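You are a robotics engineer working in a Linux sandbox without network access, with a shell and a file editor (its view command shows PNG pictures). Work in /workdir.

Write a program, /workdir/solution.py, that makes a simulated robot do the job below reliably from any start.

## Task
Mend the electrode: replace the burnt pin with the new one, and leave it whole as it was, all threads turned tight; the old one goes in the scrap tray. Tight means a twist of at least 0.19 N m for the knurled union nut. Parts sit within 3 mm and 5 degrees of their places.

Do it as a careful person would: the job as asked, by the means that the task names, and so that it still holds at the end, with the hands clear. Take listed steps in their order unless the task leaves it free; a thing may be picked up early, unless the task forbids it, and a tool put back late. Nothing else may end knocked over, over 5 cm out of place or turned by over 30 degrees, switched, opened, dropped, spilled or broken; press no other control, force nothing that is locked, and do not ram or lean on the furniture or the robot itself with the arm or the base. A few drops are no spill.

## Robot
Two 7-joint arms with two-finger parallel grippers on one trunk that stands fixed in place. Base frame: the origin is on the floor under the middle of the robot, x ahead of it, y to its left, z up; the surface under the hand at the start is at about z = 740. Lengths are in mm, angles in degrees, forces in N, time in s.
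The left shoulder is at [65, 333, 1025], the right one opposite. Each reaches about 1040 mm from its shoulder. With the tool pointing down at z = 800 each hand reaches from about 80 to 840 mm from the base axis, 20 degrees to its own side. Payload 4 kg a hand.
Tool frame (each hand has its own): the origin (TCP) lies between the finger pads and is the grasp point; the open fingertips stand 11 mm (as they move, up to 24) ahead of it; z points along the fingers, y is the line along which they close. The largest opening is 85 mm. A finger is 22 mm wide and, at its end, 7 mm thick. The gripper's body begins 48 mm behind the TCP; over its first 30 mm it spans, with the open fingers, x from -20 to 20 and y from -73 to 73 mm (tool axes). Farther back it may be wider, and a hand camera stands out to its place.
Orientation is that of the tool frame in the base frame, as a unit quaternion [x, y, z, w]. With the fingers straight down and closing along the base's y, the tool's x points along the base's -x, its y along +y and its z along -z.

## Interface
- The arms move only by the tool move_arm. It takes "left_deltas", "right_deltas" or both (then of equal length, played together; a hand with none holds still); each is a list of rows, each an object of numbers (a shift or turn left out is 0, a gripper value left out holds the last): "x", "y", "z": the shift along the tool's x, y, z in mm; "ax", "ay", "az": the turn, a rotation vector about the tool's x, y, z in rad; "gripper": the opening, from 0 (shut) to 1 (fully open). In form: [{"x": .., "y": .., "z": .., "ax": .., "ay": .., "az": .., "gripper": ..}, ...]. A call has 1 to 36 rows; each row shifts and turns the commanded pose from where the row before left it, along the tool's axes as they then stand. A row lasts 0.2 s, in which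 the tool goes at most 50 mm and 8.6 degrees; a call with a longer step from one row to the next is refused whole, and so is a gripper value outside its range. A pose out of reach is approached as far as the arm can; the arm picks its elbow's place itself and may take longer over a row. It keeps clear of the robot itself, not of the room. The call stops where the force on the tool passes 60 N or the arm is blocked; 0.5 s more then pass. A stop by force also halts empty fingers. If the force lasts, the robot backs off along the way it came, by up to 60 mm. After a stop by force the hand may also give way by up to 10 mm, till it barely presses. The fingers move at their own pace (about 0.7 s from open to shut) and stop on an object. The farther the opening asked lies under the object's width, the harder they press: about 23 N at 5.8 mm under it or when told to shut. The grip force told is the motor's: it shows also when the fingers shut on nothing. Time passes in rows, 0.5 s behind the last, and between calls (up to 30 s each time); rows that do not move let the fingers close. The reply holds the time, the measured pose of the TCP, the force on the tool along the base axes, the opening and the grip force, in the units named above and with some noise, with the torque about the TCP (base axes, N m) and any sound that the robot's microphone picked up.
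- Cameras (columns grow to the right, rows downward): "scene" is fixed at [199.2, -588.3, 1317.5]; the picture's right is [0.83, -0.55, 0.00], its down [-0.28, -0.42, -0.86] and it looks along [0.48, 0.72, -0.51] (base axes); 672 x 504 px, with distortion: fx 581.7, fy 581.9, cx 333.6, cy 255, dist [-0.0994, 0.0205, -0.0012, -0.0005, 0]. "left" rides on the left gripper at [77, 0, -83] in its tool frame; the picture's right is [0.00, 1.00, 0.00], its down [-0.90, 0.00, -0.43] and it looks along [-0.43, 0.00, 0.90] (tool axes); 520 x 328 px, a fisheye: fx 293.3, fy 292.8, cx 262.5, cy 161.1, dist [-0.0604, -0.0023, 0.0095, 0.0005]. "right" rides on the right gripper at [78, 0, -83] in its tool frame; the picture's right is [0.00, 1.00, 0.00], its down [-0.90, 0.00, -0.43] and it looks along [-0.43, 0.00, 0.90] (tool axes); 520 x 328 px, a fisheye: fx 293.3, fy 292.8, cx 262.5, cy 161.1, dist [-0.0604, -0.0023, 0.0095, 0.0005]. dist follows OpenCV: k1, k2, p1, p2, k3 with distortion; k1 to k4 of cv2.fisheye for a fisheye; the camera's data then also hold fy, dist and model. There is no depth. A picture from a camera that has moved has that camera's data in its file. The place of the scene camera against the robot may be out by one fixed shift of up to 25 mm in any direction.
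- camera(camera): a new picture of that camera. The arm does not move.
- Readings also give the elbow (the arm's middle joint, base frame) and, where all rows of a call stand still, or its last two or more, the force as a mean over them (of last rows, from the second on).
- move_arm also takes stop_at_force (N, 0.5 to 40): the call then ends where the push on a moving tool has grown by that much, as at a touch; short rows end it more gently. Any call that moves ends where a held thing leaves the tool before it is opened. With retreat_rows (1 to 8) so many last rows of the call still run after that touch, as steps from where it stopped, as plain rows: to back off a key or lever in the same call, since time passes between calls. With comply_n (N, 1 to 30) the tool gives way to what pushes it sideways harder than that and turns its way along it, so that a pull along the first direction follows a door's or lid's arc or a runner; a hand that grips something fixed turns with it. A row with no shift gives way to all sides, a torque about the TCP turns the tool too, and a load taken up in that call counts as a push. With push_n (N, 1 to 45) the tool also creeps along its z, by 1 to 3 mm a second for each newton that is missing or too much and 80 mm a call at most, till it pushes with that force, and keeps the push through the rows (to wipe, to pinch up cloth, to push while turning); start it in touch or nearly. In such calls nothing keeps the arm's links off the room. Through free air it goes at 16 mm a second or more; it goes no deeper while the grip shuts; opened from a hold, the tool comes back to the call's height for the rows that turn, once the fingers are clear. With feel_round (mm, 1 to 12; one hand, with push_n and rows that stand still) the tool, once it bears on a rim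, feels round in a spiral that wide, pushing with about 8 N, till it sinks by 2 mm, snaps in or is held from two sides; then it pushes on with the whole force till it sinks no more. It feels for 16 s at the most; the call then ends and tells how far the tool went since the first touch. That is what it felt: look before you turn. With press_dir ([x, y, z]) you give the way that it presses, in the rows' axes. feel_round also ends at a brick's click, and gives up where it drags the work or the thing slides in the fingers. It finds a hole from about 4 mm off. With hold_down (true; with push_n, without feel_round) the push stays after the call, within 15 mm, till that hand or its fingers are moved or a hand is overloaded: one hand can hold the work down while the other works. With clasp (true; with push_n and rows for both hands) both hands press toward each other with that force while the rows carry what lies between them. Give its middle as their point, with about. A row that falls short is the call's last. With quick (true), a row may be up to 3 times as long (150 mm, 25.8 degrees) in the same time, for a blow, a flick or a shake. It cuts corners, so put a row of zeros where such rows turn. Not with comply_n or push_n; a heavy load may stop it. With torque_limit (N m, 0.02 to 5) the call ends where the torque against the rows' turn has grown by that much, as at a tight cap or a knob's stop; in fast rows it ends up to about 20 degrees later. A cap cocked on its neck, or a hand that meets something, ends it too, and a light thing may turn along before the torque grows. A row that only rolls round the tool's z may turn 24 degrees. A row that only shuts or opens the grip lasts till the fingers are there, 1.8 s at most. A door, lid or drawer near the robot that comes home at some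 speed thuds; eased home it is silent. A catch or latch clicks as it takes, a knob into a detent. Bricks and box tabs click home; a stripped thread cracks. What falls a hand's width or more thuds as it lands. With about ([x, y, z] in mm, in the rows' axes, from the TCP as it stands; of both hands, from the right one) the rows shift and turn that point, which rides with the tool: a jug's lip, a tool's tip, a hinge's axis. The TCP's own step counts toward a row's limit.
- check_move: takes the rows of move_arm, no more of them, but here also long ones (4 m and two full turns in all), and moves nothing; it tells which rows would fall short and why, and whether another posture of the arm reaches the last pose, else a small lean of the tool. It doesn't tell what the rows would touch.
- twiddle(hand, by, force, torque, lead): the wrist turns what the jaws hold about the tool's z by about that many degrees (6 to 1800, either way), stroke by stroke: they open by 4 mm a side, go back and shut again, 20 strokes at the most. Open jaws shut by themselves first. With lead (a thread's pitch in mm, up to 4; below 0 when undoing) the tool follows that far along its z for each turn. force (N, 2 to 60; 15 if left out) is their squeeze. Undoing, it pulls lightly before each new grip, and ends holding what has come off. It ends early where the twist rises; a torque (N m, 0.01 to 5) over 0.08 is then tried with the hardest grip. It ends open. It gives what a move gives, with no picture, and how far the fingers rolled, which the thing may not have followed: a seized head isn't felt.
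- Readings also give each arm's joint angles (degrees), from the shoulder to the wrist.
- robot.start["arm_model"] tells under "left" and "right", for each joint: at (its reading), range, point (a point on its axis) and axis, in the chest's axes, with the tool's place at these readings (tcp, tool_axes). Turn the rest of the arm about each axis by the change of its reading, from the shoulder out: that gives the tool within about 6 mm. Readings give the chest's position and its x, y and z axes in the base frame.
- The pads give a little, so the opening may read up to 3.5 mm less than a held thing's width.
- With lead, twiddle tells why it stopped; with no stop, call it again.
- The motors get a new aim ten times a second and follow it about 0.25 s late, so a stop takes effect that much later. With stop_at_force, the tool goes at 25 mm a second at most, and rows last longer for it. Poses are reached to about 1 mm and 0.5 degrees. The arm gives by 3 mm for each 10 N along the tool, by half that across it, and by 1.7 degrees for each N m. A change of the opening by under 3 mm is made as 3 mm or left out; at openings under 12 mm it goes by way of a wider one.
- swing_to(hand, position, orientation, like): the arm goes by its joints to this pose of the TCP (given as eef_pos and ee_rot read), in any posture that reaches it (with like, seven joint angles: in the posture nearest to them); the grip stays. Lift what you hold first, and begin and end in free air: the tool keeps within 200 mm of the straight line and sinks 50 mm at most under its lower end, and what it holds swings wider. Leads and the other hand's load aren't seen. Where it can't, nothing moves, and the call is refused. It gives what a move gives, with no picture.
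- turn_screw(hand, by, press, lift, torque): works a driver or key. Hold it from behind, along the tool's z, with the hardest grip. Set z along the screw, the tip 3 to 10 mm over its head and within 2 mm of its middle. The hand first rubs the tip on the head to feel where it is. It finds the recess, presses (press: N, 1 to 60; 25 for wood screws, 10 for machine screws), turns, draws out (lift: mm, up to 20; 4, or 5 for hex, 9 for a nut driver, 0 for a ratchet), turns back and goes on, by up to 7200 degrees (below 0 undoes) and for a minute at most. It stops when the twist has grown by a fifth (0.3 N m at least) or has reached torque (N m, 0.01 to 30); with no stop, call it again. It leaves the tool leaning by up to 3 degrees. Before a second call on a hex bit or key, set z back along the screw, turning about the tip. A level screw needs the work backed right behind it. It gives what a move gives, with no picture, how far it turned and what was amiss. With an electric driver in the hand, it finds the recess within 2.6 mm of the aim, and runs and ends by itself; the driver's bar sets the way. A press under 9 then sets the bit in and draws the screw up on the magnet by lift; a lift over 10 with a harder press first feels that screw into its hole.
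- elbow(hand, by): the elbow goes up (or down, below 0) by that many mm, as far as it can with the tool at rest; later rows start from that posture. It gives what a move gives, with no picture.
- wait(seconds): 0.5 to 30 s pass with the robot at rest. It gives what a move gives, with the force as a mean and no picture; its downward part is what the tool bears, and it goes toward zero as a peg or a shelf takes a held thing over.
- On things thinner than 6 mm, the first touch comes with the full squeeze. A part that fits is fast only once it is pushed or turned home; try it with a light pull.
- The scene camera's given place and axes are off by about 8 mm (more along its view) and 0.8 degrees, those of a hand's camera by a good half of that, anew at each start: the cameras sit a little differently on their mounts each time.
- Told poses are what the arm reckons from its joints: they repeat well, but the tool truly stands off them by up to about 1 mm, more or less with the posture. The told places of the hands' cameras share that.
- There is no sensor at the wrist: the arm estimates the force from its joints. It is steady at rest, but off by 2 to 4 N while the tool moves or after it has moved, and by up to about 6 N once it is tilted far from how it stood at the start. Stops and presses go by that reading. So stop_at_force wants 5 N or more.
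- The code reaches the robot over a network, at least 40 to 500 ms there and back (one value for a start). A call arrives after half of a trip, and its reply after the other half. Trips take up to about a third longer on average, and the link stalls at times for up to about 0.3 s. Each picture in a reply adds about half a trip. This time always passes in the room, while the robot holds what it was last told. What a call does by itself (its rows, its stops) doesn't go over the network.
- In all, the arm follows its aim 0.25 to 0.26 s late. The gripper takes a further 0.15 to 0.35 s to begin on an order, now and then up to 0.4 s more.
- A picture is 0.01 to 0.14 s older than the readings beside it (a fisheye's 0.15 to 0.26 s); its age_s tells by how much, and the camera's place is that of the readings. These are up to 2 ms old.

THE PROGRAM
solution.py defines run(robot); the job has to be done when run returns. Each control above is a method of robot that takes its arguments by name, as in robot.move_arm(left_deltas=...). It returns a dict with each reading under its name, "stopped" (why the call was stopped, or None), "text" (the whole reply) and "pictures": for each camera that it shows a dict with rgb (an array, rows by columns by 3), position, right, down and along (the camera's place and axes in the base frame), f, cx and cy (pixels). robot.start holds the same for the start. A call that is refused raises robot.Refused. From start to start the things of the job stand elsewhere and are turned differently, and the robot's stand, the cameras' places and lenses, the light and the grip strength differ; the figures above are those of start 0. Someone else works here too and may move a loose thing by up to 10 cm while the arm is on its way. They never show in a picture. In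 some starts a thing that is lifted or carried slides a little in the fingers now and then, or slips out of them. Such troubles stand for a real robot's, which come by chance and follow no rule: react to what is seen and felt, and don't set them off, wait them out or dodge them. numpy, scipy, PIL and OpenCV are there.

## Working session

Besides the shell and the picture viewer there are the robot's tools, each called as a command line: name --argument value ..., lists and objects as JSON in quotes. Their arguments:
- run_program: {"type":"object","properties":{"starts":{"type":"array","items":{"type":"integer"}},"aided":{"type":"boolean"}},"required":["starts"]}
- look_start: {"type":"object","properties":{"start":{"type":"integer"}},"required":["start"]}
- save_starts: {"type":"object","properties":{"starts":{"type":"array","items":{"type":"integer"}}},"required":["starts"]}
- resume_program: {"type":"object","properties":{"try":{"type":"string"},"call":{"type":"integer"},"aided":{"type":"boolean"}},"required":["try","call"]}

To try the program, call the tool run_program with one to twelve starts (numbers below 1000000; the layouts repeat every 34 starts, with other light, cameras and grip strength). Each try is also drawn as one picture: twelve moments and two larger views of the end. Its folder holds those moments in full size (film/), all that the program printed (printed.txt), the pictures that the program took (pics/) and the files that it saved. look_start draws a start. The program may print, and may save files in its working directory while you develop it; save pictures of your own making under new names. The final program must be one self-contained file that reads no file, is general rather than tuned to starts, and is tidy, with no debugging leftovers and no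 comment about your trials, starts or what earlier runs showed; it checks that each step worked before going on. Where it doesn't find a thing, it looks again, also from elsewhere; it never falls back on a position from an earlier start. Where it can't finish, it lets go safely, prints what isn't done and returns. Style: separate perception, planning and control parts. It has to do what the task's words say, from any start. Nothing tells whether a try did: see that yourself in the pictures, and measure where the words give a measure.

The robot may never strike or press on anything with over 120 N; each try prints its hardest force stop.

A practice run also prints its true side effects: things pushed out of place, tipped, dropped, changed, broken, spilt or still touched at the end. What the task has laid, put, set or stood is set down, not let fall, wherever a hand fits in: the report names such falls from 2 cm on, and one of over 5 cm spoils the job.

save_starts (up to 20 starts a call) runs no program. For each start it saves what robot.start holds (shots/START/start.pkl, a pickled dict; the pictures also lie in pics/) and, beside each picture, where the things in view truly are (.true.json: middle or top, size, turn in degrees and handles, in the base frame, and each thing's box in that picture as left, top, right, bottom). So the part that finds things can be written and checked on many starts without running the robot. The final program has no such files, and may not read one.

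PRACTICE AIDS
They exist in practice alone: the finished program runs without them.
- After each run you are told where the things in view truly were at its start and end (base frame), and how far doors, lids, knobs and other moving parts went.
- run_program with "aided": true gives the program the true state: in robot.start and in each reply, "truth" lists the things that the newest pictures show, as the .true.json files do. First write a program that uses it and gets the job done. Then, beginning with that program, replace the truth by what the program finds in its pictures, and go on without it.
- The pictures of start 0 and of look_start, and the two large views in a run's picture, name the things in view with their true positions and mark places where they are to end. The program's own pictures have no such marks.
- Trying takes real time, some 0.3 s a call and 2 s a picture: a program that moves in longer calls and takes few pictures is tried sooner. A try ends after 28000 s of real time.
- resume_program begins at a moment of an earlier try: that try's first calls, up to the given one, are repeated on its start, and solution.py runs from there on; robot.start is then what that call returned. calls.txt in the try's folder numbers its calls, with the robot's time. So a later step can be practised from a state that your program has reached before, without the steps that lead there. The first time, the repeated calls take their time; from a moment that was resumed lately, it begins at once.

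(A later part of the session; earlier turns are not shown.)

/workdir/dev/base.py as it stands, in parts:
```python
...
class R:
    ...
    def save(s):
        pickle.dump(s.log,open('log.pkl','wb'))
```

run_program --starts '[107,2001,2002,2003,2004,2005,2006,2007,2008,2009,2010,2011]'

```text
start 107: the program ran to its end; ended at 580 s after 307 calls; force stops 0; side effects: none; picture: runs/034_start107/film.png
truly, at the start (base frame, mm): new pin middle [701.0, 320.0, 772.0], turned 25.0 degrees; copper head middle [640.0, 100.0, 848.0], turned -90.0 degrees; knurled union nut middle [640.0, 100.0, 831.0], turned -90.0 degrees; burnt pin middle [640.0, 100.0, 848.0], turned -90.0 degrees; tray top [566.0, -229.0, 744.0], turned -68.0 degrees; scrap tray middle [566.0, -229.0, 755.0], turned -68.0 degrees
truly, at the end (base frame, mm): new pin middle [640.0, 100.0, 848.0], turned -15.0 degrees; copper head middle [640.0, 100.0, 848.0], turned -69.0 degrees; knurled union nut middle [640.0, 100.0, 831.0], turned -147.0 degrees; burnt pin middle [569.0, -231.0, 776.0], turned -96.0 degrees; tray top [566.0, -229.0, 744.0], turned -68.0 degrees; blue pad middle [620.0, 400.0, 744.0], turned -86.0 degrees; scrap tray middle [566.0, -229.0, 755.0], turned -68.0 degrees
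The union nut bore a twist of 0.48 N m.

start 2001: the program ran to its end; ended at 603 s after 312 calls; force stops 0; side effects: none; picture: runs/034_start2001/film.png
truly, at the start (base frame, mm): new pin middle [705.0, 3.0, 772.0], turned -165.0 degrees; copper head middle [640.0, 100.0, 848.0], turned -90.0 degrees; knurled union nut middle [640.0, 100.0, 831.0], turned -90.0 degrees; burnt pin middle [640.0, 100.0, 848.0], turned -90.0 degrees; tray top [555.0, -144.0, 744.0], turned -74.0 degrees; scrap tray middle [555.0, -144.0, 755.0], turned -74.0 degrees
truly, at the end (base frame, mm): new pin middle [640.0, 100.0, 848.0], turned -178.0 degrees; copper head middle [640.0, 100.0, 848.0], turned -68.0 degrees; knurled union nut middle [640.0, 100.0, 831.0], turned -98.0 degrees; burnt pin middle [557.0, -147.0, 776.0], turned -112.0 degrees; tray top [555.0, -144.0, 744.0], turned -74.0 degrees; blue pad middle [620.0, 400.0, 744.0], turned -86.0 degrees
The union nut bore a twist of 0.39 N m.

start 2002: the program ran to its end; ended at 633 s after 335 calls; force stops 0; side effects: none; picture: runs/034_start2002/film.png
truly, at the start (base frame, mm): new pin middle [693.0, 166.0, 772.0], turned 176.0 degrees; copper head middle [640.0, 0.0, 848.0], turned -90.0 degrees; knurled union nut middle [640.0, 0.0, 831.0], turned -90.0 degrees; burnt pin middle [640.0, 0.0, 848.0], turned -90.0 degrees; tray top [649.0, -232.0, 744.0], turned -101.0 degrees; scrap tray middle [649.0, -232.0, 755.0], turned -101.0 degrees
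truly, at the end (base frame, mm): new pin middle [640.0, 0.0, 848.0], turned 161.0 degrees; insulating sleeve middle [640.0, 1.0, 849.0], turned -109.0 degrees; copper head middle [640.0, 0.0, 848.0], turned -76.0 degrees; knurled union nut middle [640.0, 0.0, 831.0], turned 164.0 degrees; burnt pin middle [652.0, -230.0, 776.0], turned -113.0 degrees; tray top [649.0, -232.0, 744.0], turned -101.0 degrees; blue pad middle [620.0, 300.0, 744.0], turned -86.0 degrees; scrap tray middle [649.0, -232.0, 755.0], turned -101.0 degrees
Trying again, because the union nut slipped out of the fingers.
The union nut bore a twist of 0.51 N m.

start 2003: the program ran to its end; ended at 661 s after 305 calls; force stops 0; side effects: none; picture: runs/034_start2003/film.png
truly, at the start (base frame, mm): new pin middle [589.0, 351.0, 772.0], turned 143.0 degrees; copper head middle [690.0, 50.0, 848.0], turned -90.0 degrees; knurled union nut middle [690.0, 50.0, 831.0], turned -90.0 degrees; burnt pin middle [690.0, 50.0, 848.0], turned -90.0 degrees; tray top [556.0, -191.0, 744.0], turned -104.0 degrees; scrap tray middle [556.0, -191.0, 755.0], turned -104.0 degrees
truly, at the end (base frame, mm): new pin middle [690.0, 50.0, 848.0], turned 97.0 degrees; copper head middle [690.0, 50.0, 848.0], turned -90.0 degrees; knurled union nut middle [690.0, 50.0, 831.0], turned 172.0 degrees; burnt pin middle [557.0, -194.0, 776.0], turned -112.0 degrees; tray top [556.0, -191.0, 744.0], turned -104.0 degrees; blue pad middle [670.0, 350.0, 744.0], turned -86.0 degrees; scrap tray middle [556.0, -191.0, 755.0], turned -104.0 degrees
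The union nut bore a twist of 0.56 N m.

start 2004: the program ran to its end; ended at 630 s after 330 calls; force stops 0; side effects: none; picture: runs/034_start2004/film.png
truly, at the start (base frame, mm): new pin middle [479.0, 275.0, 772.0], turned 160.0 degrees; copper head middle [640.0, 50.0, 848.0], turned -90.0 degrees; knurled union nut middle [640.0, 50.0, 831.0], turned -90.0 degrees; burnt pin middle [640.0, 50.0, 848.0], turned -90.0 degrees; tray top [595.0, -214.0, 744.0], turned -96.0 degrees; scrap tray middle [595.0, -214.0, 755.0], turned -96.0 degrees; blue pad middle [620.0, 350.0, 744.0], turned -86.0 degrees
truly, at the end (base frame, mm): new pin middle [640.0, 50.0, 848.0], turned 122.0 degrees; copper head middle [640.0, 50.0, 848.0], turned -62.0 degrees; knurled union nut middle [640.0, 50.0, 831.0], turned -132.0 degrees; burnt pin middle [597.0, -218.0, 776.0], turned -91.0 degrees; tray top [595.0, -214.0, 744.0], turned -96.0 degrees; blue pad middle [620.0, 350.0, 744.0], turned -86.0 degrees; scrap tray middle [595.0, -214.0, 755.0], turned -96.0 degrees
Trying again, because the copper head is no longer where it was.
The union nut bore a twist of 0.42 N m.

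start 2005: the program ran to its end; ended at 607 s after 330 calls; force stops 0; side effects: none; picture: runs/034_start2005/film.png
truly, at the start (base frame, mm): new pin middle [706.0, 22.0, 772.0], turned -76.0 degrees; copper head middle [640.0, -100.0, 848.0], turned -90.0 degrees; knurled union nut middle [640.0, -100.0, 831.0], turned -90.0 degrees; burnt pin middle [640.0, -100.0, 848.0], turned -90.0 degrees; tray top [658.0, -409.0, 744.0], turned -76.0 degrees; scrap tray middle [658.0, -409.0, 755.0], turned -76.0 degrees; blue pad middle [620.0, 200.0, 744.0], turned -86.0 degrees
truly, at the end (base frame, mm): new pin middle [640.0, -100.0, 848.0], turned -83.0 degrees; copper head middle [640.0, -100.0, 848.0], turned -51.0 degrees; knurled union nut middle [640.0, -100.0, 831.0], turned 166.0 degrees; burnt pin middle [660.0, -409.0, 776.0], turned -118.0 degrees; tray top [658.0, -409.0, 744.0], turned -76.0 degrees; scrap tray middle [658.0, -409.0, 755.0], turned -76.0 degrees
The union nut bore a twist of 0.57 N m.

start 2006: the program ran to its end; ended at 689 s after 342 calls; force stops 0; side effects: none; picture: runs/034_start2006/film.png
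truly, at the start (base frame, mm): new pin middle [616.0, 214.0, 772.0], turned -110.0 degrees; copper head middle [640.0, 100.0, 848.0], turned -90.0 degrees; knurled union nut middle [640.0, 100.0, 831.0], turned -90.0 degrees; burnt pin middle [640.0, 100.0, 848.0], turned -90.0 degrees; tray top [651.0, -235.0, 744.0], turned -89.0 degrees
truly, at the end (base frame, mm): copper head middle [640.0, 100.0, 848.0], turned -90.0 degrees; knurled union nut middle [640.0, 100.0, 831.0], turned -151.0 degrees; burnt pin middle [653.0, -235.0, 776.0], turned -97.0 degrees; tray top [651.0, -235.0, 744.0], turned -89.0 degrees; blue pad middle [620.0, 400.0, 744.0], turned -86.0 degrees; scrap tray middle [651.0, -235.0, 755.0], turned -89.0 degrees
Trying again, because the union nut is no longer where it was.
The union nut bore a twist of 0.40 N m.

start 2007: the program ran to its end; ended at 694 s after 317 calls; force stops 0; side effects: none; picture: runs/034_start2007/film.png
truly, at the start (base frame, mm): new pin middle [556.0, 134.0, 772.0], turned 6.0 degrees; copper head middle [640.0, 0.0, 848.0], turned -90.0 degrees; knurled union nut middle [640.0, 0.0, 831.0], turned -90.0 degrees; burnt pin middle [640.0, 0.0, 848.0], turned -90.0 degrees; tray top [521.0, -290.0, 744.0], turned -85.0 degrees; blue pad middle [620.0, 300.0, 744.0], turned -86.0 degrees; scrap tray middle [521.0, -290.0, 755.0], turned -85.0 degrees
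truly, at the end (base frame, mm): new pin middle [640.0, 0.0, 848.0], turned -20.0 degrees; copper head middle [640.0, 0.0, 848.0], turned -110.0 degrees; knurled union nut middle [640.0, 0.0, 831.0], turned -165.0 degrees; burnt pin middle [522.0, -293.0, 776.0], turned -95.0 degrees; tray top [521.0, -290.0, 744.0], turned -85.0 degrees; scrap tray middle [521.0, -290.0, 755.0], turned -85.0 degrees; blue pad middle [620.0, 300.0, 744.0], turned -86.0 degrees
The union nut bore a twist of 0.78 N m.

start 2008: the program ran to its end; ended at 686 s after 309 calls; force stops 0; side effects: none; picture: runs/034_start2008/film.png
truly, at the start (base frame, mm): new pin middle [536.0, 236.0, 780.0], turned 106.0 degrees; copper head middle [690.0, 50.0, 848.0], turned -90.0 degrees; knurled union nut middle [690.0, 50.0, 831.0], turned -90.0 degrees; burnt pin middle [690.0, 50.0, 848.0], turned -90.0 degrees; tray top [612.0, -216.0, 744.0], turned -61.0 degrees; blue pad middle [577.0, 222.0, 744.0], turned -80.0 degrees
truly, at the end (base frame, mm): new pin middle [690.0, 50.0, 848.0], turned 73.0 degrees; copper head middle [690.0, 50.0, 848.0], turned -70.0 degrees; knurled union nut middle [690.0, 50.0, 831.0], turned -164.0 degrees; burnt pin middle [614.0, -220.0, 776.0], turned -90.0 degrees; tray top [612.0, -216.0, 744.0], turned -61.0 degrees; blue pad middle [577.0, 222.0, 744.0], turned -80.0 degrees; scrap tray middle [612.0, -216.0, 755.0], turned -61.0 degrees
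The union nut bore a twist of 0.85 N m.

start 2009: the program ran to its end; ended at 697 s after 349 calls; force stops 0; side effects: none; picture: runs/034_start2009/film.png
truly, at the start (base frame, mm): new pin middle [550.0, 465.0, 772.0], turned 15.0 degrees; copper head middle [690.0, 50.0, 848.0], turned -90.0 degrees; knurled union nut middle [690.0, 50.0, 831.0], turned -90.0 degrees; burnt pin middle [690.0, 50.0, 848.0], turned -90.0 degrees; tray top [726.0, -288.0, 744.0], turned -118.0 degrees
truly, at the end (base frame, mm): new pin middle [690.0, 50.0, 848.0], turned -23.0 degrees; copper head middle [690.0, 50.0, 848.0], turned -109.0 degrees; knurled union nut middle [690.0, 50.0, 831.0], turned 152.0 degrees; burnt pin middle [727.0, -290.0, 776.0], turned -97.0 degrees; tray top [726.0, -288.0, 744.0], turned -118.0 degrees; blue pad middle [670.0, 350.0, 744.0], turned -86.0 degrees
Trying again, because the sleeve is no longer where it was.
The union nut bore a twist of 0.40 N m.

start 2010: the program ran to its end; ended at 613 s after 332 calls; force stops 0; side effects: none; picture: runs/034_start2010/film.png
truly, at the start (base frame, mm): new pin middle [642.0, 310.0, 772.0], turned 16.0 degrees; copper head middle [640.0, -100.0, 848.0], turned -90.0 degrees; knurled union nut middle [640.0, -100.0, 831.0], turned -90.0 degrees; burnt pin middle [640.0, -100.0, 848.0], turned -90.0 degrees; tray top [585.0, -300.0, 744.0], turned -64.0 degrees; scrap tray middle [585.0, -300.0, 755.0], turned -64.0 degrees; blue pad middle [620.0, 200.0, 744.0], turned -86.0 degrees
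truly, at the end (base frame, mm): new pin middle [640.0, -100.0, 848.0], turned -19.0 degrees; copper head middle [640.0, -100.0, 848.0], turned -74.0 degrees; knurled union nut middle [640.0, -100.0, 831.0], turned -162.0 degrees; burnt pin middle [590.0, -298.0, 776.0], turned -88.0 degrees; tray top [585.0, -300.0, 744.0], turned -64.0 degrees; scrap tray middle [585.0, -300.0, 755.0], turned -64.0 degrees
The union nut bore a twist of 0.39 N m.

start 2011: the program ran to its end; ended at 602 s after 312 calls; force stops 0; side effects: none; picture: runs/034_start2011/film.png
truly, at the start (base frame, mm): new pin middle [701.0, 320.0, 772.0], turned 25.0 degrees; copper head middle [640.0, 100.0, 848.0], turned -90.0 degrees; knurled union nut middle [640.0, 100.0, 831.0], turned -90.0 degrees; burnt pin middle [640.0, 100.0, 848.0], turned -90.0 degrees; tray top [566.0, -229.0, 744.0], turned -68.0 degrees
truly, at the end (base frame, mm): new pin middle [640.0, 100.0, 848.0], turned -14.0 degrees; copper head middle [640.0, 100.0, 848.0], turned -55.0 degrees; knurled union nut middle [640.0, 100.0, 831.0], turned -148.0 degrees; burnt pin middle [568.0, -232.0, 776.0], turned -92.0 degrees; tray top [566.0, -229.0, 744.0], turned -68.0 degrees; blue pad middle [620.0, 400.0, 744.0], turned -86.0 degrees; scrap tray middle [566.0, -229.0, 755.0], turned -68.0 degrees
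Trying again, because the copper head slipped out of the fingers.
The union nut bore a twist of 0.47 N m.
```

run_program --starts '[2012,2013,2014,2015,2016,2017,2018,2019,2020,2021,2022,2023]'

```text
start 2012: the program ran to its end; ended at 601 s after 320 calls; force stops 0; side effects: none; picture: runs/035_start2012/film.png
truly, at the start (base frame, mm): new pin middle [545.0, 176.0, 772.0], turned -79.0 degrees; copper head middle [640.0, 0.0, 848.0], turned -90.0 degrees; knurled union nut middle [640.0, 0.0, 831.0], turned -90.0 degrees; burnt pin middle [640.0, 0.0, 848.0], turned -90.0 degrees; tray top [610.0, -227.0, 744.0], turned -112.0 degrees; scrap tray middle [610.0, -227.0, 755.0], turned -112.0 degrees; blue pad middle [620.0, 300.0, 744.0], turned -86.0 degrees
truly, at the end (base frame, mm): new pin middle [640.0, 0.0, 848.0], turned -75.0 degrees; copper head middle [640.0, 0.0, 848.0], turned -96.0 degrees; knurled union nut middle [640.0, 0.0, 831.0], turned 164.0 degrees; burnt pin middle [612.0, -227.0, 776.0], turned -109.0 degrees; tray top [610.0, -227.0, 744.0], turned -112.0 degrees; blue pad middle [620.0, 300.0, 744.0], turned -86.0 degrees; scrap tray middle [610.0, -227.0, 755.0], turned -112.0 degrees
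Trying again, because the copper head is no longer where it was.
The union nut bore a twist of 0.54 N m.

start 2013: the program ran to its end; ended at 621 s after 324 calls; force stops 0; side effects: none; picture: runs/035_start2013/film.png
truly, at the start (base frame, mm): new pin middle [652.0, 212.0, 772.0], turned 35.0 degrees; copper head middle [640.0, 50.0, 848.0], turned -90.0 degrees; knurled union nut middle [640.0, 50.0, 831.0], turned -90.0 degrees; burnt pin middle [640.0, 50.0, 848.0], turned -90.0 degrees; tray top [585.0, -264.0, 744.0], turned -100.0 degrees
truly, at the end (base frame, mm): new pin middle [640.0, 50.0, 848.0], turned 21.0 degrees; copper head middle [640.0, 50.0, 848.0], turned -93.0 degrees; knurled union nut middle [640.0, 50.0, 831.0], turned -126.0 degrees; burnt pin middle [588.0, -266.0, 776.0], turned -96.0 degrees; tray top [585.0, -264.0, 744.0], turned -100.0 degrees; blue pad middle [620.0, 350.0, 744.0], turned -86.0 degrees; scrap tray middle [585.0, -264.0, 755.0], turned -100.0 degrees
The union nut bore a twist of 0.39 N m.

start 2014: the program ran to its end; ended at 779 s after 332 calls; force stops 0; side effects: none; picture: runs/035_start2014/film.png
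truly, at the start (base frame, mm): new pin middle [485.0, 218.0, 752.0], turned 111.0 degrees; copper head middle [640.0, 100.0, 848.0], turned -90.0 degrees; knurled union nut middle [640.0, 100.0, 831.0], turned -90.0 degrees; burnt pin middle [640.0, 100.0, 848.0], turned -90.0 degrees; tray top [602.0, -187.0, 744.0], turned -114.0 degrees; blue pad middle [555.0, 284.0, 744.0], turned -69.0 degrees; scrap tray middle [602.0, -187.0, 755.0], turned -114.0 degrees
truly, at the end (base frame, mm): copper head middle [640.0, 100.0, 848.0], turned -91.0 degrees; knurled union nut middle [640.0, 100.0, 831.0], turned -126.0 degrees; burnt pin middle [605.0, -189.0, 776.0], turned -92.0 degrees; tray top [602.0, -187.0, 744.0], turned -114.0 degrees; blue pad middle [555.0, 284.0, 744.0], turned -69.0 degrees
The union nut bore a twist of 0.41 N m.

start 2015: the program ran to its end; ended at 618 s after 330 calls; force stops 0; side effects: none; picture: runs/035_start2015/film.png
truly, at the start (base frame, mm): new pin middle [735.0, 180.0, 772.0], turned -52.0 degrees; copper head middle [640.0, 50.0, 848.0], turned -90.0 degrees; knurled union nut middle [640.0, 50.0, 831.0], turned -90.0 degrees; burnt pin middle [640.0, 50.0, 848.0], turned -90.0 degrees; tray top [578.0, -176.0, 744.0], turned -82.0 degrees; blue pad middle [620.0, 350.0, 744.0], turned -86.0 degrees; scrap tray middle [578.0, -176.0, 755.0], turned -82.0 degrees
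truly, at the end (base frame, mm): new pin middle [640.0, 50.0, 848.0], turned -66.0 degrees; copper head middle [640.0, 50.0, 848.0], turned -90.0 degrees; knurled union nut middle [640.0, 50.0, 831.0], turned -172.0 degrees; burnt pin middle [580.0, -176.0, 776.0], turned -86.0 degrees; tray top [578.0, -176.0, 744.0], turned -82.0 degrees; blue pad middle [620.0, 350.0, 744.0], turned -86.0 degrees
The union nut bore a twist of 0.67 N m.

start 2016: the program ran to its end; ended at 637 s after 340 calls; force stops 0; side effects: none; picture: runs/035_start2016/film.png
truly, at the start (base frame, mm): new pin middle [523.0, 154.0, 772.0], turned -165.0 degrees; copper head middle [640.0, 100.0, 848.0], turned -90.0 degrees; knurled union nut middle [640.0, 100.0, 831.0], turned -90.0 degrees; burnt pin middle [640.0, 100.0, 848.0], turned -90.0 degrees; tray top [544.0, -112.0, 744.0], turned -79.0 degrees; scrap tray middle [544.0, -112.0, 755.0], turned -79.0 degrees
truly, at the end (base frame, mm): new pin middle [640.0, 100.0, 848.0], turned -167.0 degrees; copper head middle [640.0, 100.0, 848.0], turned -86.0 degrees; knurled union nut middle [640.0, 100.0, 831.0], turned -127.0 degrees; burnt pin middle [548.0, -114.0, 776.0], turned -110.0 degrees; tray top [544.0, -113.0, 744.0], turned -79.0 degrees; blue pad middle [620.0, 400.0, 744.0], turned -86.0 degrees
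Trying again, because the copper head slipped out of the fingers.
The union nut bore a twist of 0.49 N m.

start 2017: the program ran to its end; ended at 617 s after 312 calls; force stops 0; side effects: none; picture: runs/035_start2017/film.png
truly, at the start (base frame, mm): new pin middle [563.0, 252.0, 772.0], turned -130.0 degrees; copper head middle [690.0, 50.0, 848.0], turned -90.0 degrees; knurled union nut middle [690.0, 50.0, 831.0], turned -90.0 degrees; burnt pin middle [690.0, 50.0, 848.0], turned -90.0 degrees; tray top [771.0, -257.0, 744.0], turned -98.0 degrees; blue pad middle [670.0, 350.0, 744.0], turned -86.0 degrees
truly, at the end (base frame, mm): new pin middle [690.0, 50.0, 848.0], turned -146.0 degrees; copper head middle [690.0, 50.0, 848.0], turned -91.0 degrees; knurled union nut middle [690.0, 50.0, 831.0], turned -164.0 degrees; burnt pin middle [773.0, -261.0, 776.0], turned -97.0 degrees; tray top [771.0, -257.0, 744.0], turned -98.0 degrees; blue pad middle [670.0, 350.0, 744.0], turned -86.0 degrees
The union nut bore a twist of 0.40 N m.

start 2018: the program ran to its end; ended at 653 s after 318 calls; force stops 0; side effects: none; picture: runs/035_start2018/film.png
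truly, at the start (base frame, mm): new pin middle [610.0, 168.0, 772.0], turned 111.0 degrees; copper head middle [690.0, -50.0, 848.0], turned -90.0 degrees; knurled union nut middle [690.0, -50.0, 831.0], turned -90.0 degrees; burnt pin middle [690.0, -50.0, 848.0], turned -90.0 degrees; tray top [628.0, -394.0, 744.0], turned -104.0 degrees; blue pad middle [670.0, 250.0, 744.0], turned -86.0 degrees
truly, at the end (base frame, mm): new pin middle [690.0, -49.0, 848.0], turned 92.0 degrees; copper head middle [690.0, -49.0, 848.0], turned -70.0 degrees; knurled union nut middle [690.0, -50.0, 831.0], turned 168.0 degrees; burnt pin middle [630.0, -392.0, 776.0], turned -101.0 degrees; tray top [628.0, -394.0, 744.0], turned -104.0 degrees; scrap tray middle [628.0, -394.0, 755.0], turned -104.0 degrees
The union nut bore a twist of 0.60 N m.

start 2019: the program ran to its end; ended at 704 s after 330 calls; force stops 0; side effects: none; picture: runs/035_start2019/film.png
truly, at the start (base frame, mm): new pin middle [636.0, 199.0, 772.0], turned 174.0 degrees; copper head middle [690.0, 50.0, 848.0], turned -90.0 degrees; knurled union nut middle [690.0, 50.0, 831.0], turned -90.0 degrees; burnt pin middle [690.0, 50.0, 848.0], turned -90.0 degrees; tray top [634.0, -191.0, 744.0], turned -86.0 degrees
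truly, at the end (base frame, mm): new pin middle [690.0, 50.0, 848.0], turned 162.0 degrees; copper head middle [690.0, 50.0, 848.0], turned -90.0 degrees; knurled union nut middle [690.0, 50.0, 831.0], turned 170.0 degrees; burnt pin middle [637.0, -191.0, 776.0], turned -128.0 degrees; tray top [634.0, -191.0, 744.0], turned -86.0 degrees; blue pad middle [670.0, 350.0, 744.0], turned -86.0 degrees
Trying again, because the sleeve is no longer where it was.
The union nut bore a twist of 0.73 N m.

start 2020: the program ran to its end; ended at 834 s after 400 calls; force stops 0; side effects: none; picture: runs/035_start2020/film.png
truly, at the start (base frame, mm): new pin middle [533.0, 311.0, 772.0], turned -144.0 degrees; copper head middle [640.0, -100.0, 848.0], turned -90.0 degrees; knurled union nut middle [640.0, -100.0, 831.0], turned -90.0 degrees; burnt pin middle [640.0, -100.0, 848.0], turned -90.0 degrees; tray top [495.0, -321.0, 744.0], turned -63.0 degrees; blue pad middle [620.0, 200.0, 744.0], turned -86.0 degrees; scrap tray middle [495.0, -321.0, 755.0], turned -63.0 degrees
truly, at the end (base frame, mm): new pin middle [640.0, -99.0, 848.0], turned 161.0 degrees; copper head middle [640.0, -99.0, 848.0], turned -101.0 degrees; knurled union nut middle [640.0, -100.0, 831.0], turned 165.0 degrees; burnt pin middle [497.0, -319.0, 776.0], turned -89.0 degrees; tray top [495.0, -321.0, 744.0], turned -63.0 degrees; scrap tray middle [495.0, -321.0, 755.0], turned -63.0 degrees
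Trying again, because the union nut slipped out of the fingers.
Trying again, because the copper head slipped out of the fingers.
Trying again, because the copper head slipped out of the fingers.
The union nut bore a twist of 0.65 N m.

start 2021: the program ran to its end; ended at 711 s after 337 calls; force stops 0; side effects: none; picture: runs/035_start2021/film.png
truly, at the start (base frame, mm): new pin middle [503.0, 161.0, 780.0], turned -10.0 degrees; copper head middle [640.0, -100.0, 848.0], turned -90.0 degrees; knurled union nut middle [640.0, -100.0, 831.0], turned -90.0 degrees; burnt pin middle [640.0, -100.0, 848.0], turned -90.0 degrees; tray top [623.0, -429.0, 744.0], turned -100.0 degrees; blue pad middle [497.0, 116.0, 744.0], turned -68.0 degrees
truly, at the end (base frame, mm): new pin middle [640.0, -100.0, 848.0], turned -17.0 degrees; copper head middle [640.0, -100.0, 848.0], turned -52.0 degrees; knurled union nut middle [640.0, -100.0, 831.0], turned -175.0 degrees; burnt pin middle [625.0, -429.0, 776.0], turned -121.0 degrees; tray top [623.0, -429.0, 744.0], turned -100.0 degrees; scrap tray middle [623.0, -429.0, 755.0], turned -100.0 degrees
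The union nut bore a twist of 0.46 N m.

start 2022: the program ran to its end; ended at 597 s after 319 calls; force stops 0; side effects: none; picture: runs/035_start2022/film.png
truly, at the start (base frame, mm): new pin middle [585.0, 65.0, 772.0], turned -66.0 degrees; copper head middle [690.0, 150.0, 848.0], turned -90.0 degrees; knurled union nut middle [690.0, 150.0, 831.0], turned -90.0 degrees; burnt pin middle [690.0, 150.0, 848.0], turned -90.0 degrees; tray top [688.0, -161.0, 744.0], turned -71.0 degrees; blue pad middle [670.0, 450.0, 744.0], turned -86.0 degrees
truly, at the end (base frame, mm): copper head middle [690.0, 150.0, 848.0], turned -83.0 degrees; knurled union nut middle [690.0, 150.0, 831.0], turned -122.0 degrees; burnt pin middle [691.0, -166.0, 776.0], turned -112.0 degrees; tray top [688.0, -161.0, 744.0], turned -71.0 degrees; blue pad middle [670.0, 450.0, 744.0], turned -86.0 degrees
Trying again, because the copper head is no longer where it was.
The union nut bore a twist of 0.38 N m.

start 2023: the program ran to its end; ended at 645 s after 326 calls; force stops 0; side effects: none; picture: runs/035_start2023/film.png
truly, at the start (base frame, mm): new pin middle [786.0, 484.0, 772.0], turned 117.0 degrees; copper head middle [690.0, 100.0, 848.0], turned -90.0 degrees; knurled union nut middle [690.0, 100.0, 831.0], turned -90.0 degrees; burnt pin middle [690.0, 100.0, 848.0], turned -90.0 degrees; tray top [576.0, -176.0, 744.0], turned -55.0 degrees; blue pad middle [670.0, 400.0, 744.0], turned -86.0 degrees
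truly, at the end (base frame, mm): new pin middle [690.0, 100.0, 848.0], turned 86.0 degrees; copper head middle [690.0, 100.0, 848.0], turned -69.0 degrees; knurled union nut middle [690.0, 100.0, 831.0], turned -122.0 degrees; burnt pin middle [582.0, -178.0, 776.0], turned -114.0 degrees; tray top [576.0, -176.0, 744.0], turned -55.0 degrees; blue pad middle [670.0, 400.0, 744.0], turned -86.0 degrees
The union nut bore a twist of 0.65 N m.
```

run_program --starts '[2024,2025,2026,2027,2028,2029,2030,2031,2032,2033,2034]'

```text
start 2024: the program ran to its end; ended at 617 s after 327 calls; force stops 0; side effects: none; picture: runs/036_start2024/film.png
truly, at the start (base frame, mm): new pin middle [739.0, 288.0, 772.0], turned 66.0 degrees; copper head middle [640.0, 100.0, 848.0], turned -90.0 degrees; knurled union nut middle [640.0, 100.0, 831.0], turned -90.0 degrees; burnt pin middle [640.0, 100.0, 848.0], turned -90.0 degrees; tray top [521.0, -250.0, 744.0], turned -99.0 degrees; scrap tray middle [521.0, -250.0, 755.0], turned -99.0 degrees
truly, at the end (base frame, mm): copper head middle [640.0, 100.0, 848.0], turned -70.0 degrees; knurled union nut middle [640.0, 100.0, 831.0], turned -143.0 degrees; burnt pin middle [524.0, -251.0, 776.0], turned -100.0 degrees; tray top [521.0, -250.0, 744.0], turned -99.0 degrees; blue pad middle [620.0, 400.0, 744.0], turned -86.0 degrees; scrap tray middle [521.0, -250.0, 755.0], turned -99.0 degrees
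Trying again, because the copper head is no longer where it was.
The union nut bore a twist of 0.42 N m.

start 2025: the program ran to its end; ended at 685 s after 363 calls; force stops 0; side effects: none; picture: runs/036_start2025/film.png
truly, at the start (base frame, mm): new pin middle [467.0, 105.0, 772.0], turned -139.0 degrees; copper head middle [640.0, 50.0, 848.0], turned -90.0 degrees; knurled union nut middle [640.0, 50.0, 831.0], turned -90.0 degrees; burnt pin middle [640.0, 50.0, 848.0], turned -90.0 degrees; tray top [498.0, -165.0, 744.0], turned -108.0 degrees; scrap tray middle [498.0, -165.0, 755.0], turned -108.0 degrees; blue pad middle [620.0, 350.0, 744.0], turned -86.0 degrees
truly, at the end (base frame, mm): new pin middle [640.0, 50.0, 848.0], turned -156.0 degrees; copper head middle [640.0, 50.0, 848.0], turned -94.0 degrees; knurled union nut middle [640.0, 50.0, 831.0], turned -172.0 degrees; burnt pin middle [501.0, -167.0, 776.0], turned -89.0 degrees; tray top [498.0, -165.0, 744.0], turned -108.0 degrees; blue pad middle [620.0, 350.0, 744.0], turned -86.0 degrees; scrap tray middle [498.0, -165.0, 755.0], turned -108.0 degrees
Trying again, because the copper head slipped out of the fingers.
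Trying again, because the copper head slipped out of the fingers.
The union nut bore a twist of 0.47 N m.

start 2026: the program ran to its end; ended at 703 s after 369 calls; force stops 0; side effects: none; picture: runs/036_start2026/film.png
truly, at the start (base frame, mm): new pin middle [741.0, 176.0, 772.0], turned -45.0 degrees; copper head middle [690.0, 50.0, 848.0], turned -90.0 degrees; knurled union nut middle [690.0, 50.0, 831.0], turned -90.0 degrees; burnt pin middle [690.0, 50.0, 848.0], turned -90.0 degrees; tray top [627.0, -203.0, 744.0], turned -65.0 degrees; scrap tray middle [627.0, -203.0, 755.0], turned -65.0 degrees
truly, at the end (base frame, mm): new pin middle [690.0, 50.0, 848.0], turned -57.0 degrees; copper head middle [690.0, 50.0, 848.0], turned -14.0 degrees; knurled union nut middle [690.0, 50.0, 831.0], turned -127.0 degrees; burnt pin middle [629.0, -204.0, 776.0], turned -129.0 degrees; tray top [627.0, -203.0, 744.0], turned -65.0 degrees; blue pad middle [670.0, 350.0, 744.0], turned -86.0 degrees
Trying again, because the copper head slipped out of the fingers.
The union nut bore a twist of 0.41 N m.

start 2027: the program ran to its end; ended at 720 s after 315 calls; force stops 0; side effects: none; picture: runs/036_start2027/film.png
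truly, at the start (base frame, mm): new pin middle [658.0, 271.0, 772.0], turned 165.0 degrees; copper head middle [640.0, 100.0, 848.0], turned -90.0 degrees; knurled union nut middle [640.0, 100.0, 831.0], turned -90.0 degrees; burnt pin middle [640.0, 100.0, 848.0], turned -90.0 degrees; tray top [750.0, -247.0, 744.0], turned -88.0 degrees; scrap tray middle [750.0, -247.0, 755.0], turned -88.0 degrees
truly, at the end (base frame, mm): new pin middle [640.0, 100.0, 848.0], turned 148.0 degrees; copper head middle [640.0, 100.0, 848.0], turned -70.0 degrees; knurled union nut middle [640.0, 100.0, 831.0], turned -168.0 degrees; burnt pin middle [751.0, -248.0, 776.0], turned -100.0 degrees; tray top [750.0, -247.0, 744.0], turned -88.0 degrees; blue pad middle [620.0, 400.0, 744.0], turned -86.0 degrees
The union nut bore a twist of 0.41 N m.

start 2028: the program ran to its end; ended at 623 s after 331 calls; force stops 0; side effects: none; picture: runs/036_start2028/film.png
truly, at the start (base frame, mm): new pin middle [545.0, 7.0, 772.0], turned -40.0 degrees; copper head middle [640.0, -100.0, 848.0], turned -90.0 degrees; knurled union nut middle [640.0, -100.0, 831.0], turned -90.0 degrees; burnt pin middle [640.0, -100.0, 848.0], turned -90.0 degrees; tray top [523.0, -288.0, 744.0], turned -69.0 degrees; scrap tray middle [523.0, -288.0, 755.0], turned -69.0 degrees; blue pad middle [620.0, 200.0, 744.0], turned -86.0 degrees
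truly, at the end (base frame, mm): new pin middle [640.0, -100.0, 848.0], turned -73.0 degrees; copper head middle [640.0, -100.0, 848.0], turned -83.0 degrees; knurled union nut middle [640.0, -100.0, 831.0], turned -174.0 degrees; burnt pin middle [526.0, -287.0, 776.0], turned -93.0 degrees; tray top [523.0, -288.0, 744.0], turned -69.0 degrees; scrap tray middle [523.0, -288.0, 755.0], turned -69.0 degrees
Trying again, because the copper head slipped out of the fingers.
The union nut bore a twist of 0.49 N m.

start 2029: the program ran to its end; ended at 710 s after 314 calls; force stops 0; side effects: none; picture: runs/036_start2029/film.png
truly, at the start (base frame, mm): new pin middle [514.0, 185.0, 772.0], turned 125.0 degrees; copper head middle [640.0, -50.0, 848.0], turned -90.0 degrees; knurled union nut middle [640.0, -50.0, 831.0], turned -90.0 degrees; burnt pin middle [640.0, -50.0, 848.0], turned -90.0 degrees; tray top [584.0, -386.0, 744.0], turned -63.0 degrees; blue pad middle [620.0, 250.0, 744.0], turned -86.0 degrees
truly, at the end (base frame, mm): new pin middle [640.0, -50.0, 848.0], turned 121.0 degrees; copper head middle [640.0, -50.0, 848.0], turned -90.0 degrees; knurled union nut middle [640.0, -50.0, 831.0], turned 170.0 degrees; burnt pin middle [586.0, -385.0, 776.0], turned -102.0 degrees; tray top [584.0, -386.0, 744.0], turned -63.0 degrees; scrap tray middle [584.0, -386.0, 755.0], turned -63.0 degrees; blue pad middle [620.0, 250.0, 744.0], turned -86.0 degrees
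The union nut bore a twist of 0.38 N m.

start 2030: the program ran to its end; ended at 739 s after 318 calls; force stops 0; side effects: none; picture: runs/036_start2030/film.png
truly, at the start (base frame, mm): new pin middle [666.0, 112.0, 772.0], turned 97.0 degrees; copper head middle [640.0, 0.0, 848.0], turned -90.0 degrees; knurled union nut middle [640.0, 0.0, 831.0], turned -90.0 degrees; burnt pin middle [640.0, 0.0, 848.0], turned -90.0 degrees; tray top [616.0, -182.0, 744.0], turned -98.0 degrees; scrap tray middle [616.0, -182.0, 755.0], turned -98.0 degrees; blue pad middle [620.0, 300.0, 744.0], turned -86.0 degrees
truly, at the end (base frame, mm): new pin middle [640.0, 1.0, 848.0], turned 47.0 degrees; copper head middle [640.0, 1.0, 848.0], turned -109.0 degrees; knurled union nut middle [640.0, 0.0, 831.0], turned -101.0 degrees; burnt pin middle [617.0, -183.0, 776.0], turned -86.0 degrees; tray top [616.0, -182.0, 744.0], turned -98.0 degrees; blue pad middle [620.0, 300.0, 744.0], turned -86.0 degrees
The union nut bore a twist of 0.39 N m.

start 2031: the program ran to its end; ended at 737 s after 313 calls; force stops 0; side effects: none; picture: runs/036_start2031/film.png
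truly, at the start (base frame, mm): new pin middle [653.0, 138.0, 772.0], turned 157.0 degrees; copper head middle [640.0, 0.0, 848.0], turned -90.0 degrees; knurled union nut middle [640.0, 0.0, 831.0], turned -90.0 degrees; burnt pin middle [640.0, 0.0, 848.0], turned -90.0 degrees; tray top [689.0, -268.0, 744.0], turned -126.0 degrees; scrap tray middle [689.0, -268.0, 755.0], turned -126.0 degrees; blue pad middle [620.0, 300.0, 744.0], turned -86.0 degrees
truly, at the end (base frame, mm): new pin middle [640.0, 1.0, 848.0], turned 141.0 degrees; copper head middle [640.0, 1.0, 848.0], turned -95.0 degrees; knurled union nut middle [640.0, 0.0, 831.0], turned -117.0 degrees; burnt pin middle [692.0, -268.0, 776.0], turned -94.0 degrees; tray top [689.0, -268.0, 744.0], turned -126.0 degrees; blue pad middle [620.0, 300.0, 744.0], turned -86.0 degrees; scrap tray middle [689.0, -268.0, 755.0], turned -126.0 degrees
The union nut bore a twist of 0.49 N m.

start 2032: the program ran to its end; ended at 600 s after 314 calls; force stops 0; side effects: none; picture: runs/036_start2032/film.png
truly, at the start (base frame, mm): new pin middle [816.0, 253.0, 772.0], turned 174.0 degrees; copper head middle [640.0, 100.0, 848.0], turned -90.0 degrees; knurled union nut middle [640.0, 100.0, 831.0], turned -90.0 degrees; burnt pin middle [640.0, 100.0, 848.0], turned -90.0 degrees; tray top [642.0, -189.0, 744.0], turned -72.0 degrees; scrap tray middle [642.0, -189.0, 755.0], turned -72.0 degrees
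truly, at the end (base frame, mm): copper head middle [640.0, 101.0, 848.0], turned -109.0 degrees; knurled union nut middle [640.0, 100.0, 831.0], turned -130.0 degrees; burnt pin middle [645.0, -191.0, 776.0], turned -93.0 degrees; tray top [642.0, -189.0, 744.0], turned -72.0 degrees; blue pad middle [620.0, 400.0, 744.0], turned -86.0 degrees
The union nut bore a twist of 0.44 N m.

start 2033: the program ran to its end; ended at 713 s after 325 calls; force stops 0; side effects: none; picture: runs/036_start2033/film.png
truly, at the start (base frame, mm): new pin middle [604.0, 207.0, 772.0], turned -19.0 degrees; copper head middle [640.0, 0.0, 848.0], turned -90.0 degrees; knurled union nut middle [640.0, 0.0, 831.0], turned -90.0 degrees; burnt pin middle [640.0, 0.0, 848.0], turned -90.0 degrees; tray top [550.0, -220.0, 744.0], turned -78.0 degrees; scrap tray middle [550.0, -220.0, 755.0], turned -78.0 degrees; blue pad middle [620.0, 300.0, 744.0], turned -86.0 degrees
truly, at the end (base frame, mm): new pin middle [640.0, 0.0, 848.0], turned -55.0 degrees; copper head middle [640.0, 0.0, 848.0], turned -111.0 degrees; knurled union nut middle [640.0, 0.0, 831.0], turned -165.0 degrees; burnt pin middle [553.0, -223.0, 776.0], turned -87.0 degrees; tray top [550.0, -220.0, 744.0], turned -78.0 degrees; blue pad middle [620.0, 300.0, 744.0], turned -86.0 degrees; scrap tray middle [550.0, -220.0, 755.0], turned -78.0 degrees
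Trying again, because the sleeve is no longer where it was.
The union nut bore a twist of 0.60 N m.

start 2034: the program ran to its end; ended at 660 s after 312 calls; force stops 0; side effects: none; picture: runs/036_start2034/film.png
truly, at the start (base frame, mm): new pin middle [698.0, 199.0, 772.0], turned 126.0 degrees; copper head middle [690.0, 50.0, 848.0], turned -90.0 degrees; knurled union nut middle [690.0, 50.0, 831.0], turned -90.0 degrees; burnt pin middle [690.0, 50.0, 848.0], turned -90.0 degrees; tray top [609.0, -213.0, 744.0], turned -56.0 degrees; scrap tray middle [609.0, -213.0, 755.0], turned -56.0 degrees
truly, at the end (base frame, mm): new pin middle [690.0, 50.0, 848.0], turned 134.0 degrees; copper head middle [690.0, 50.0, 848.0], turned -90.0 degrees; knurled union nut middle [690.0, 50.0, 831.0], turned 152.0 degrees; burnt pin middle [611.0, -215.0, 776.0], turned -110.0 degrees; tray top [609.0, -213.0, 744.0], turned -56.0 degrees; blue pad middle [670.0, 350.0, 744.0], turned -86.0 degrees; scrap tray middle [609.0, -213.0, 755.0], turned -56.0 degrees
The union nut bore a twist of 0.41 N m.
```

```bash
cd /workdir && cmp solution.py dev/final_v5.py && echo same && wc -l solution.py && ls runs | grep -E '^03[4-6]' | head -50 && for d in 034_start2006 035_start2014 035_start2022 036_start2024 036_start2032; do echo $d; ls runs/$d/pics | grep png | tail -5; done
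```

```text
same
1805 solution.py
034_start107
034_start2001
034_start2002
034_start2003
034_start2004
034_start2005
034_start2006
034_start2007
034_start2008
034_start2009
034_start2010
034_start2011
035_start2012
035_start2013
035_start2014
035_start2015
035_start2016
035_start2017
035_start2018
035_start2019
035_start2020
035_start2021
035_start2022
035_start2023
036_start2024
036_start2025
036_start2026
036_start2027
036_start2028
036_start2029
036_start2030
036_start2031
036_start2032
036_start2033
036_start2034
034_start2006
315_left.png
373_left.png
376_left.png
379_left.png
382_left.png
035_start2014
330_left.png
368_left.png
371_left.png
374_left.png
377_left.png
035_start2022
307_left.png
348_left.png
352_left.png
355_left.png
358_left.png
036_start2024
312_left.png
357_left.png
360_left.png
363_left.png
367_left.png
036_start2032
302_left.png
343_left.png
346_left.png
349_left.png
352_left.png
```

```bash
cd /workdir && python3 -c "
from PIL import Image, ImageDraw
import glob
ds='034_start2006 035_start2014 035_start2022 036_start2024 036_start2032'.split()
W,H=520,328
im=Image.new('RGB',(W*3,H*2),'white')
for i,d in enumerate(ds):
    f=sorted(glob.glob(f'runs/{d}/pics/*.png'))[-4]
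    p=Image.open(f).convert('RGB')
    ImageDraw.Draw(p).text((5,5),d,fill=(255,0,0))
    im.paste(p,((i%3)*W,(i//3)*H))
im.save('/tmp/endcheck.png')
"; for d in 034_start2006 035_start2014 035_start2022 036_start2024 036_start2032; do echo == $d; tail -4 runs/$d/printed.txt; done
```

```text
== 034_start2006
Trying again, because the union nut is no longer where it was.
The union nut bore a twist of 0.40 N m.
== 035_start2014
The union nut bore a twist of 0.41 N m.
== 035_start2022
Trying again, because the copper head is no longer where it was.
The union nut bore a twist of 0.38 N m.
== 036_start2024
Trying again, because the copper head is no longer where it was.
The union nut bore a twist of 0.42 N m.
== 036_start2032
The union nut bore a twist of 0.44 N m.
```

View /tmp/endcheck.png

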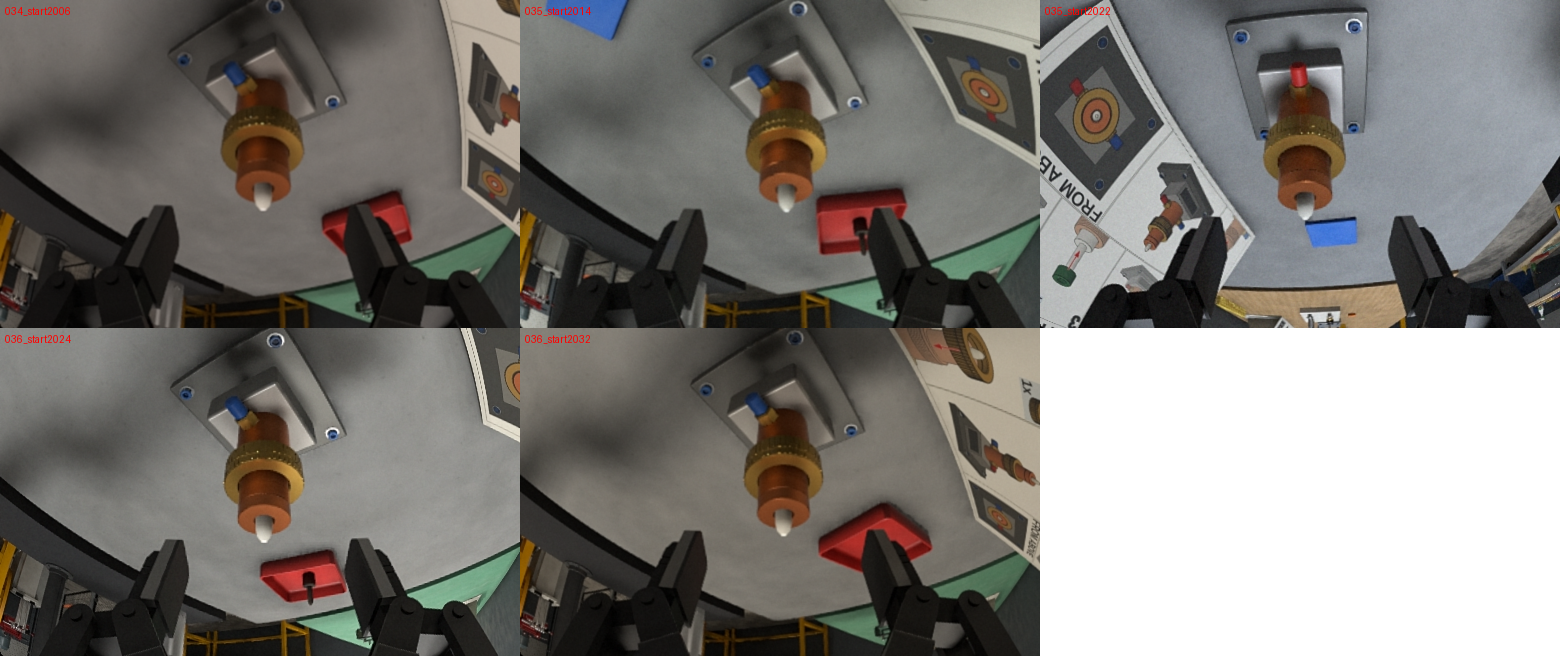

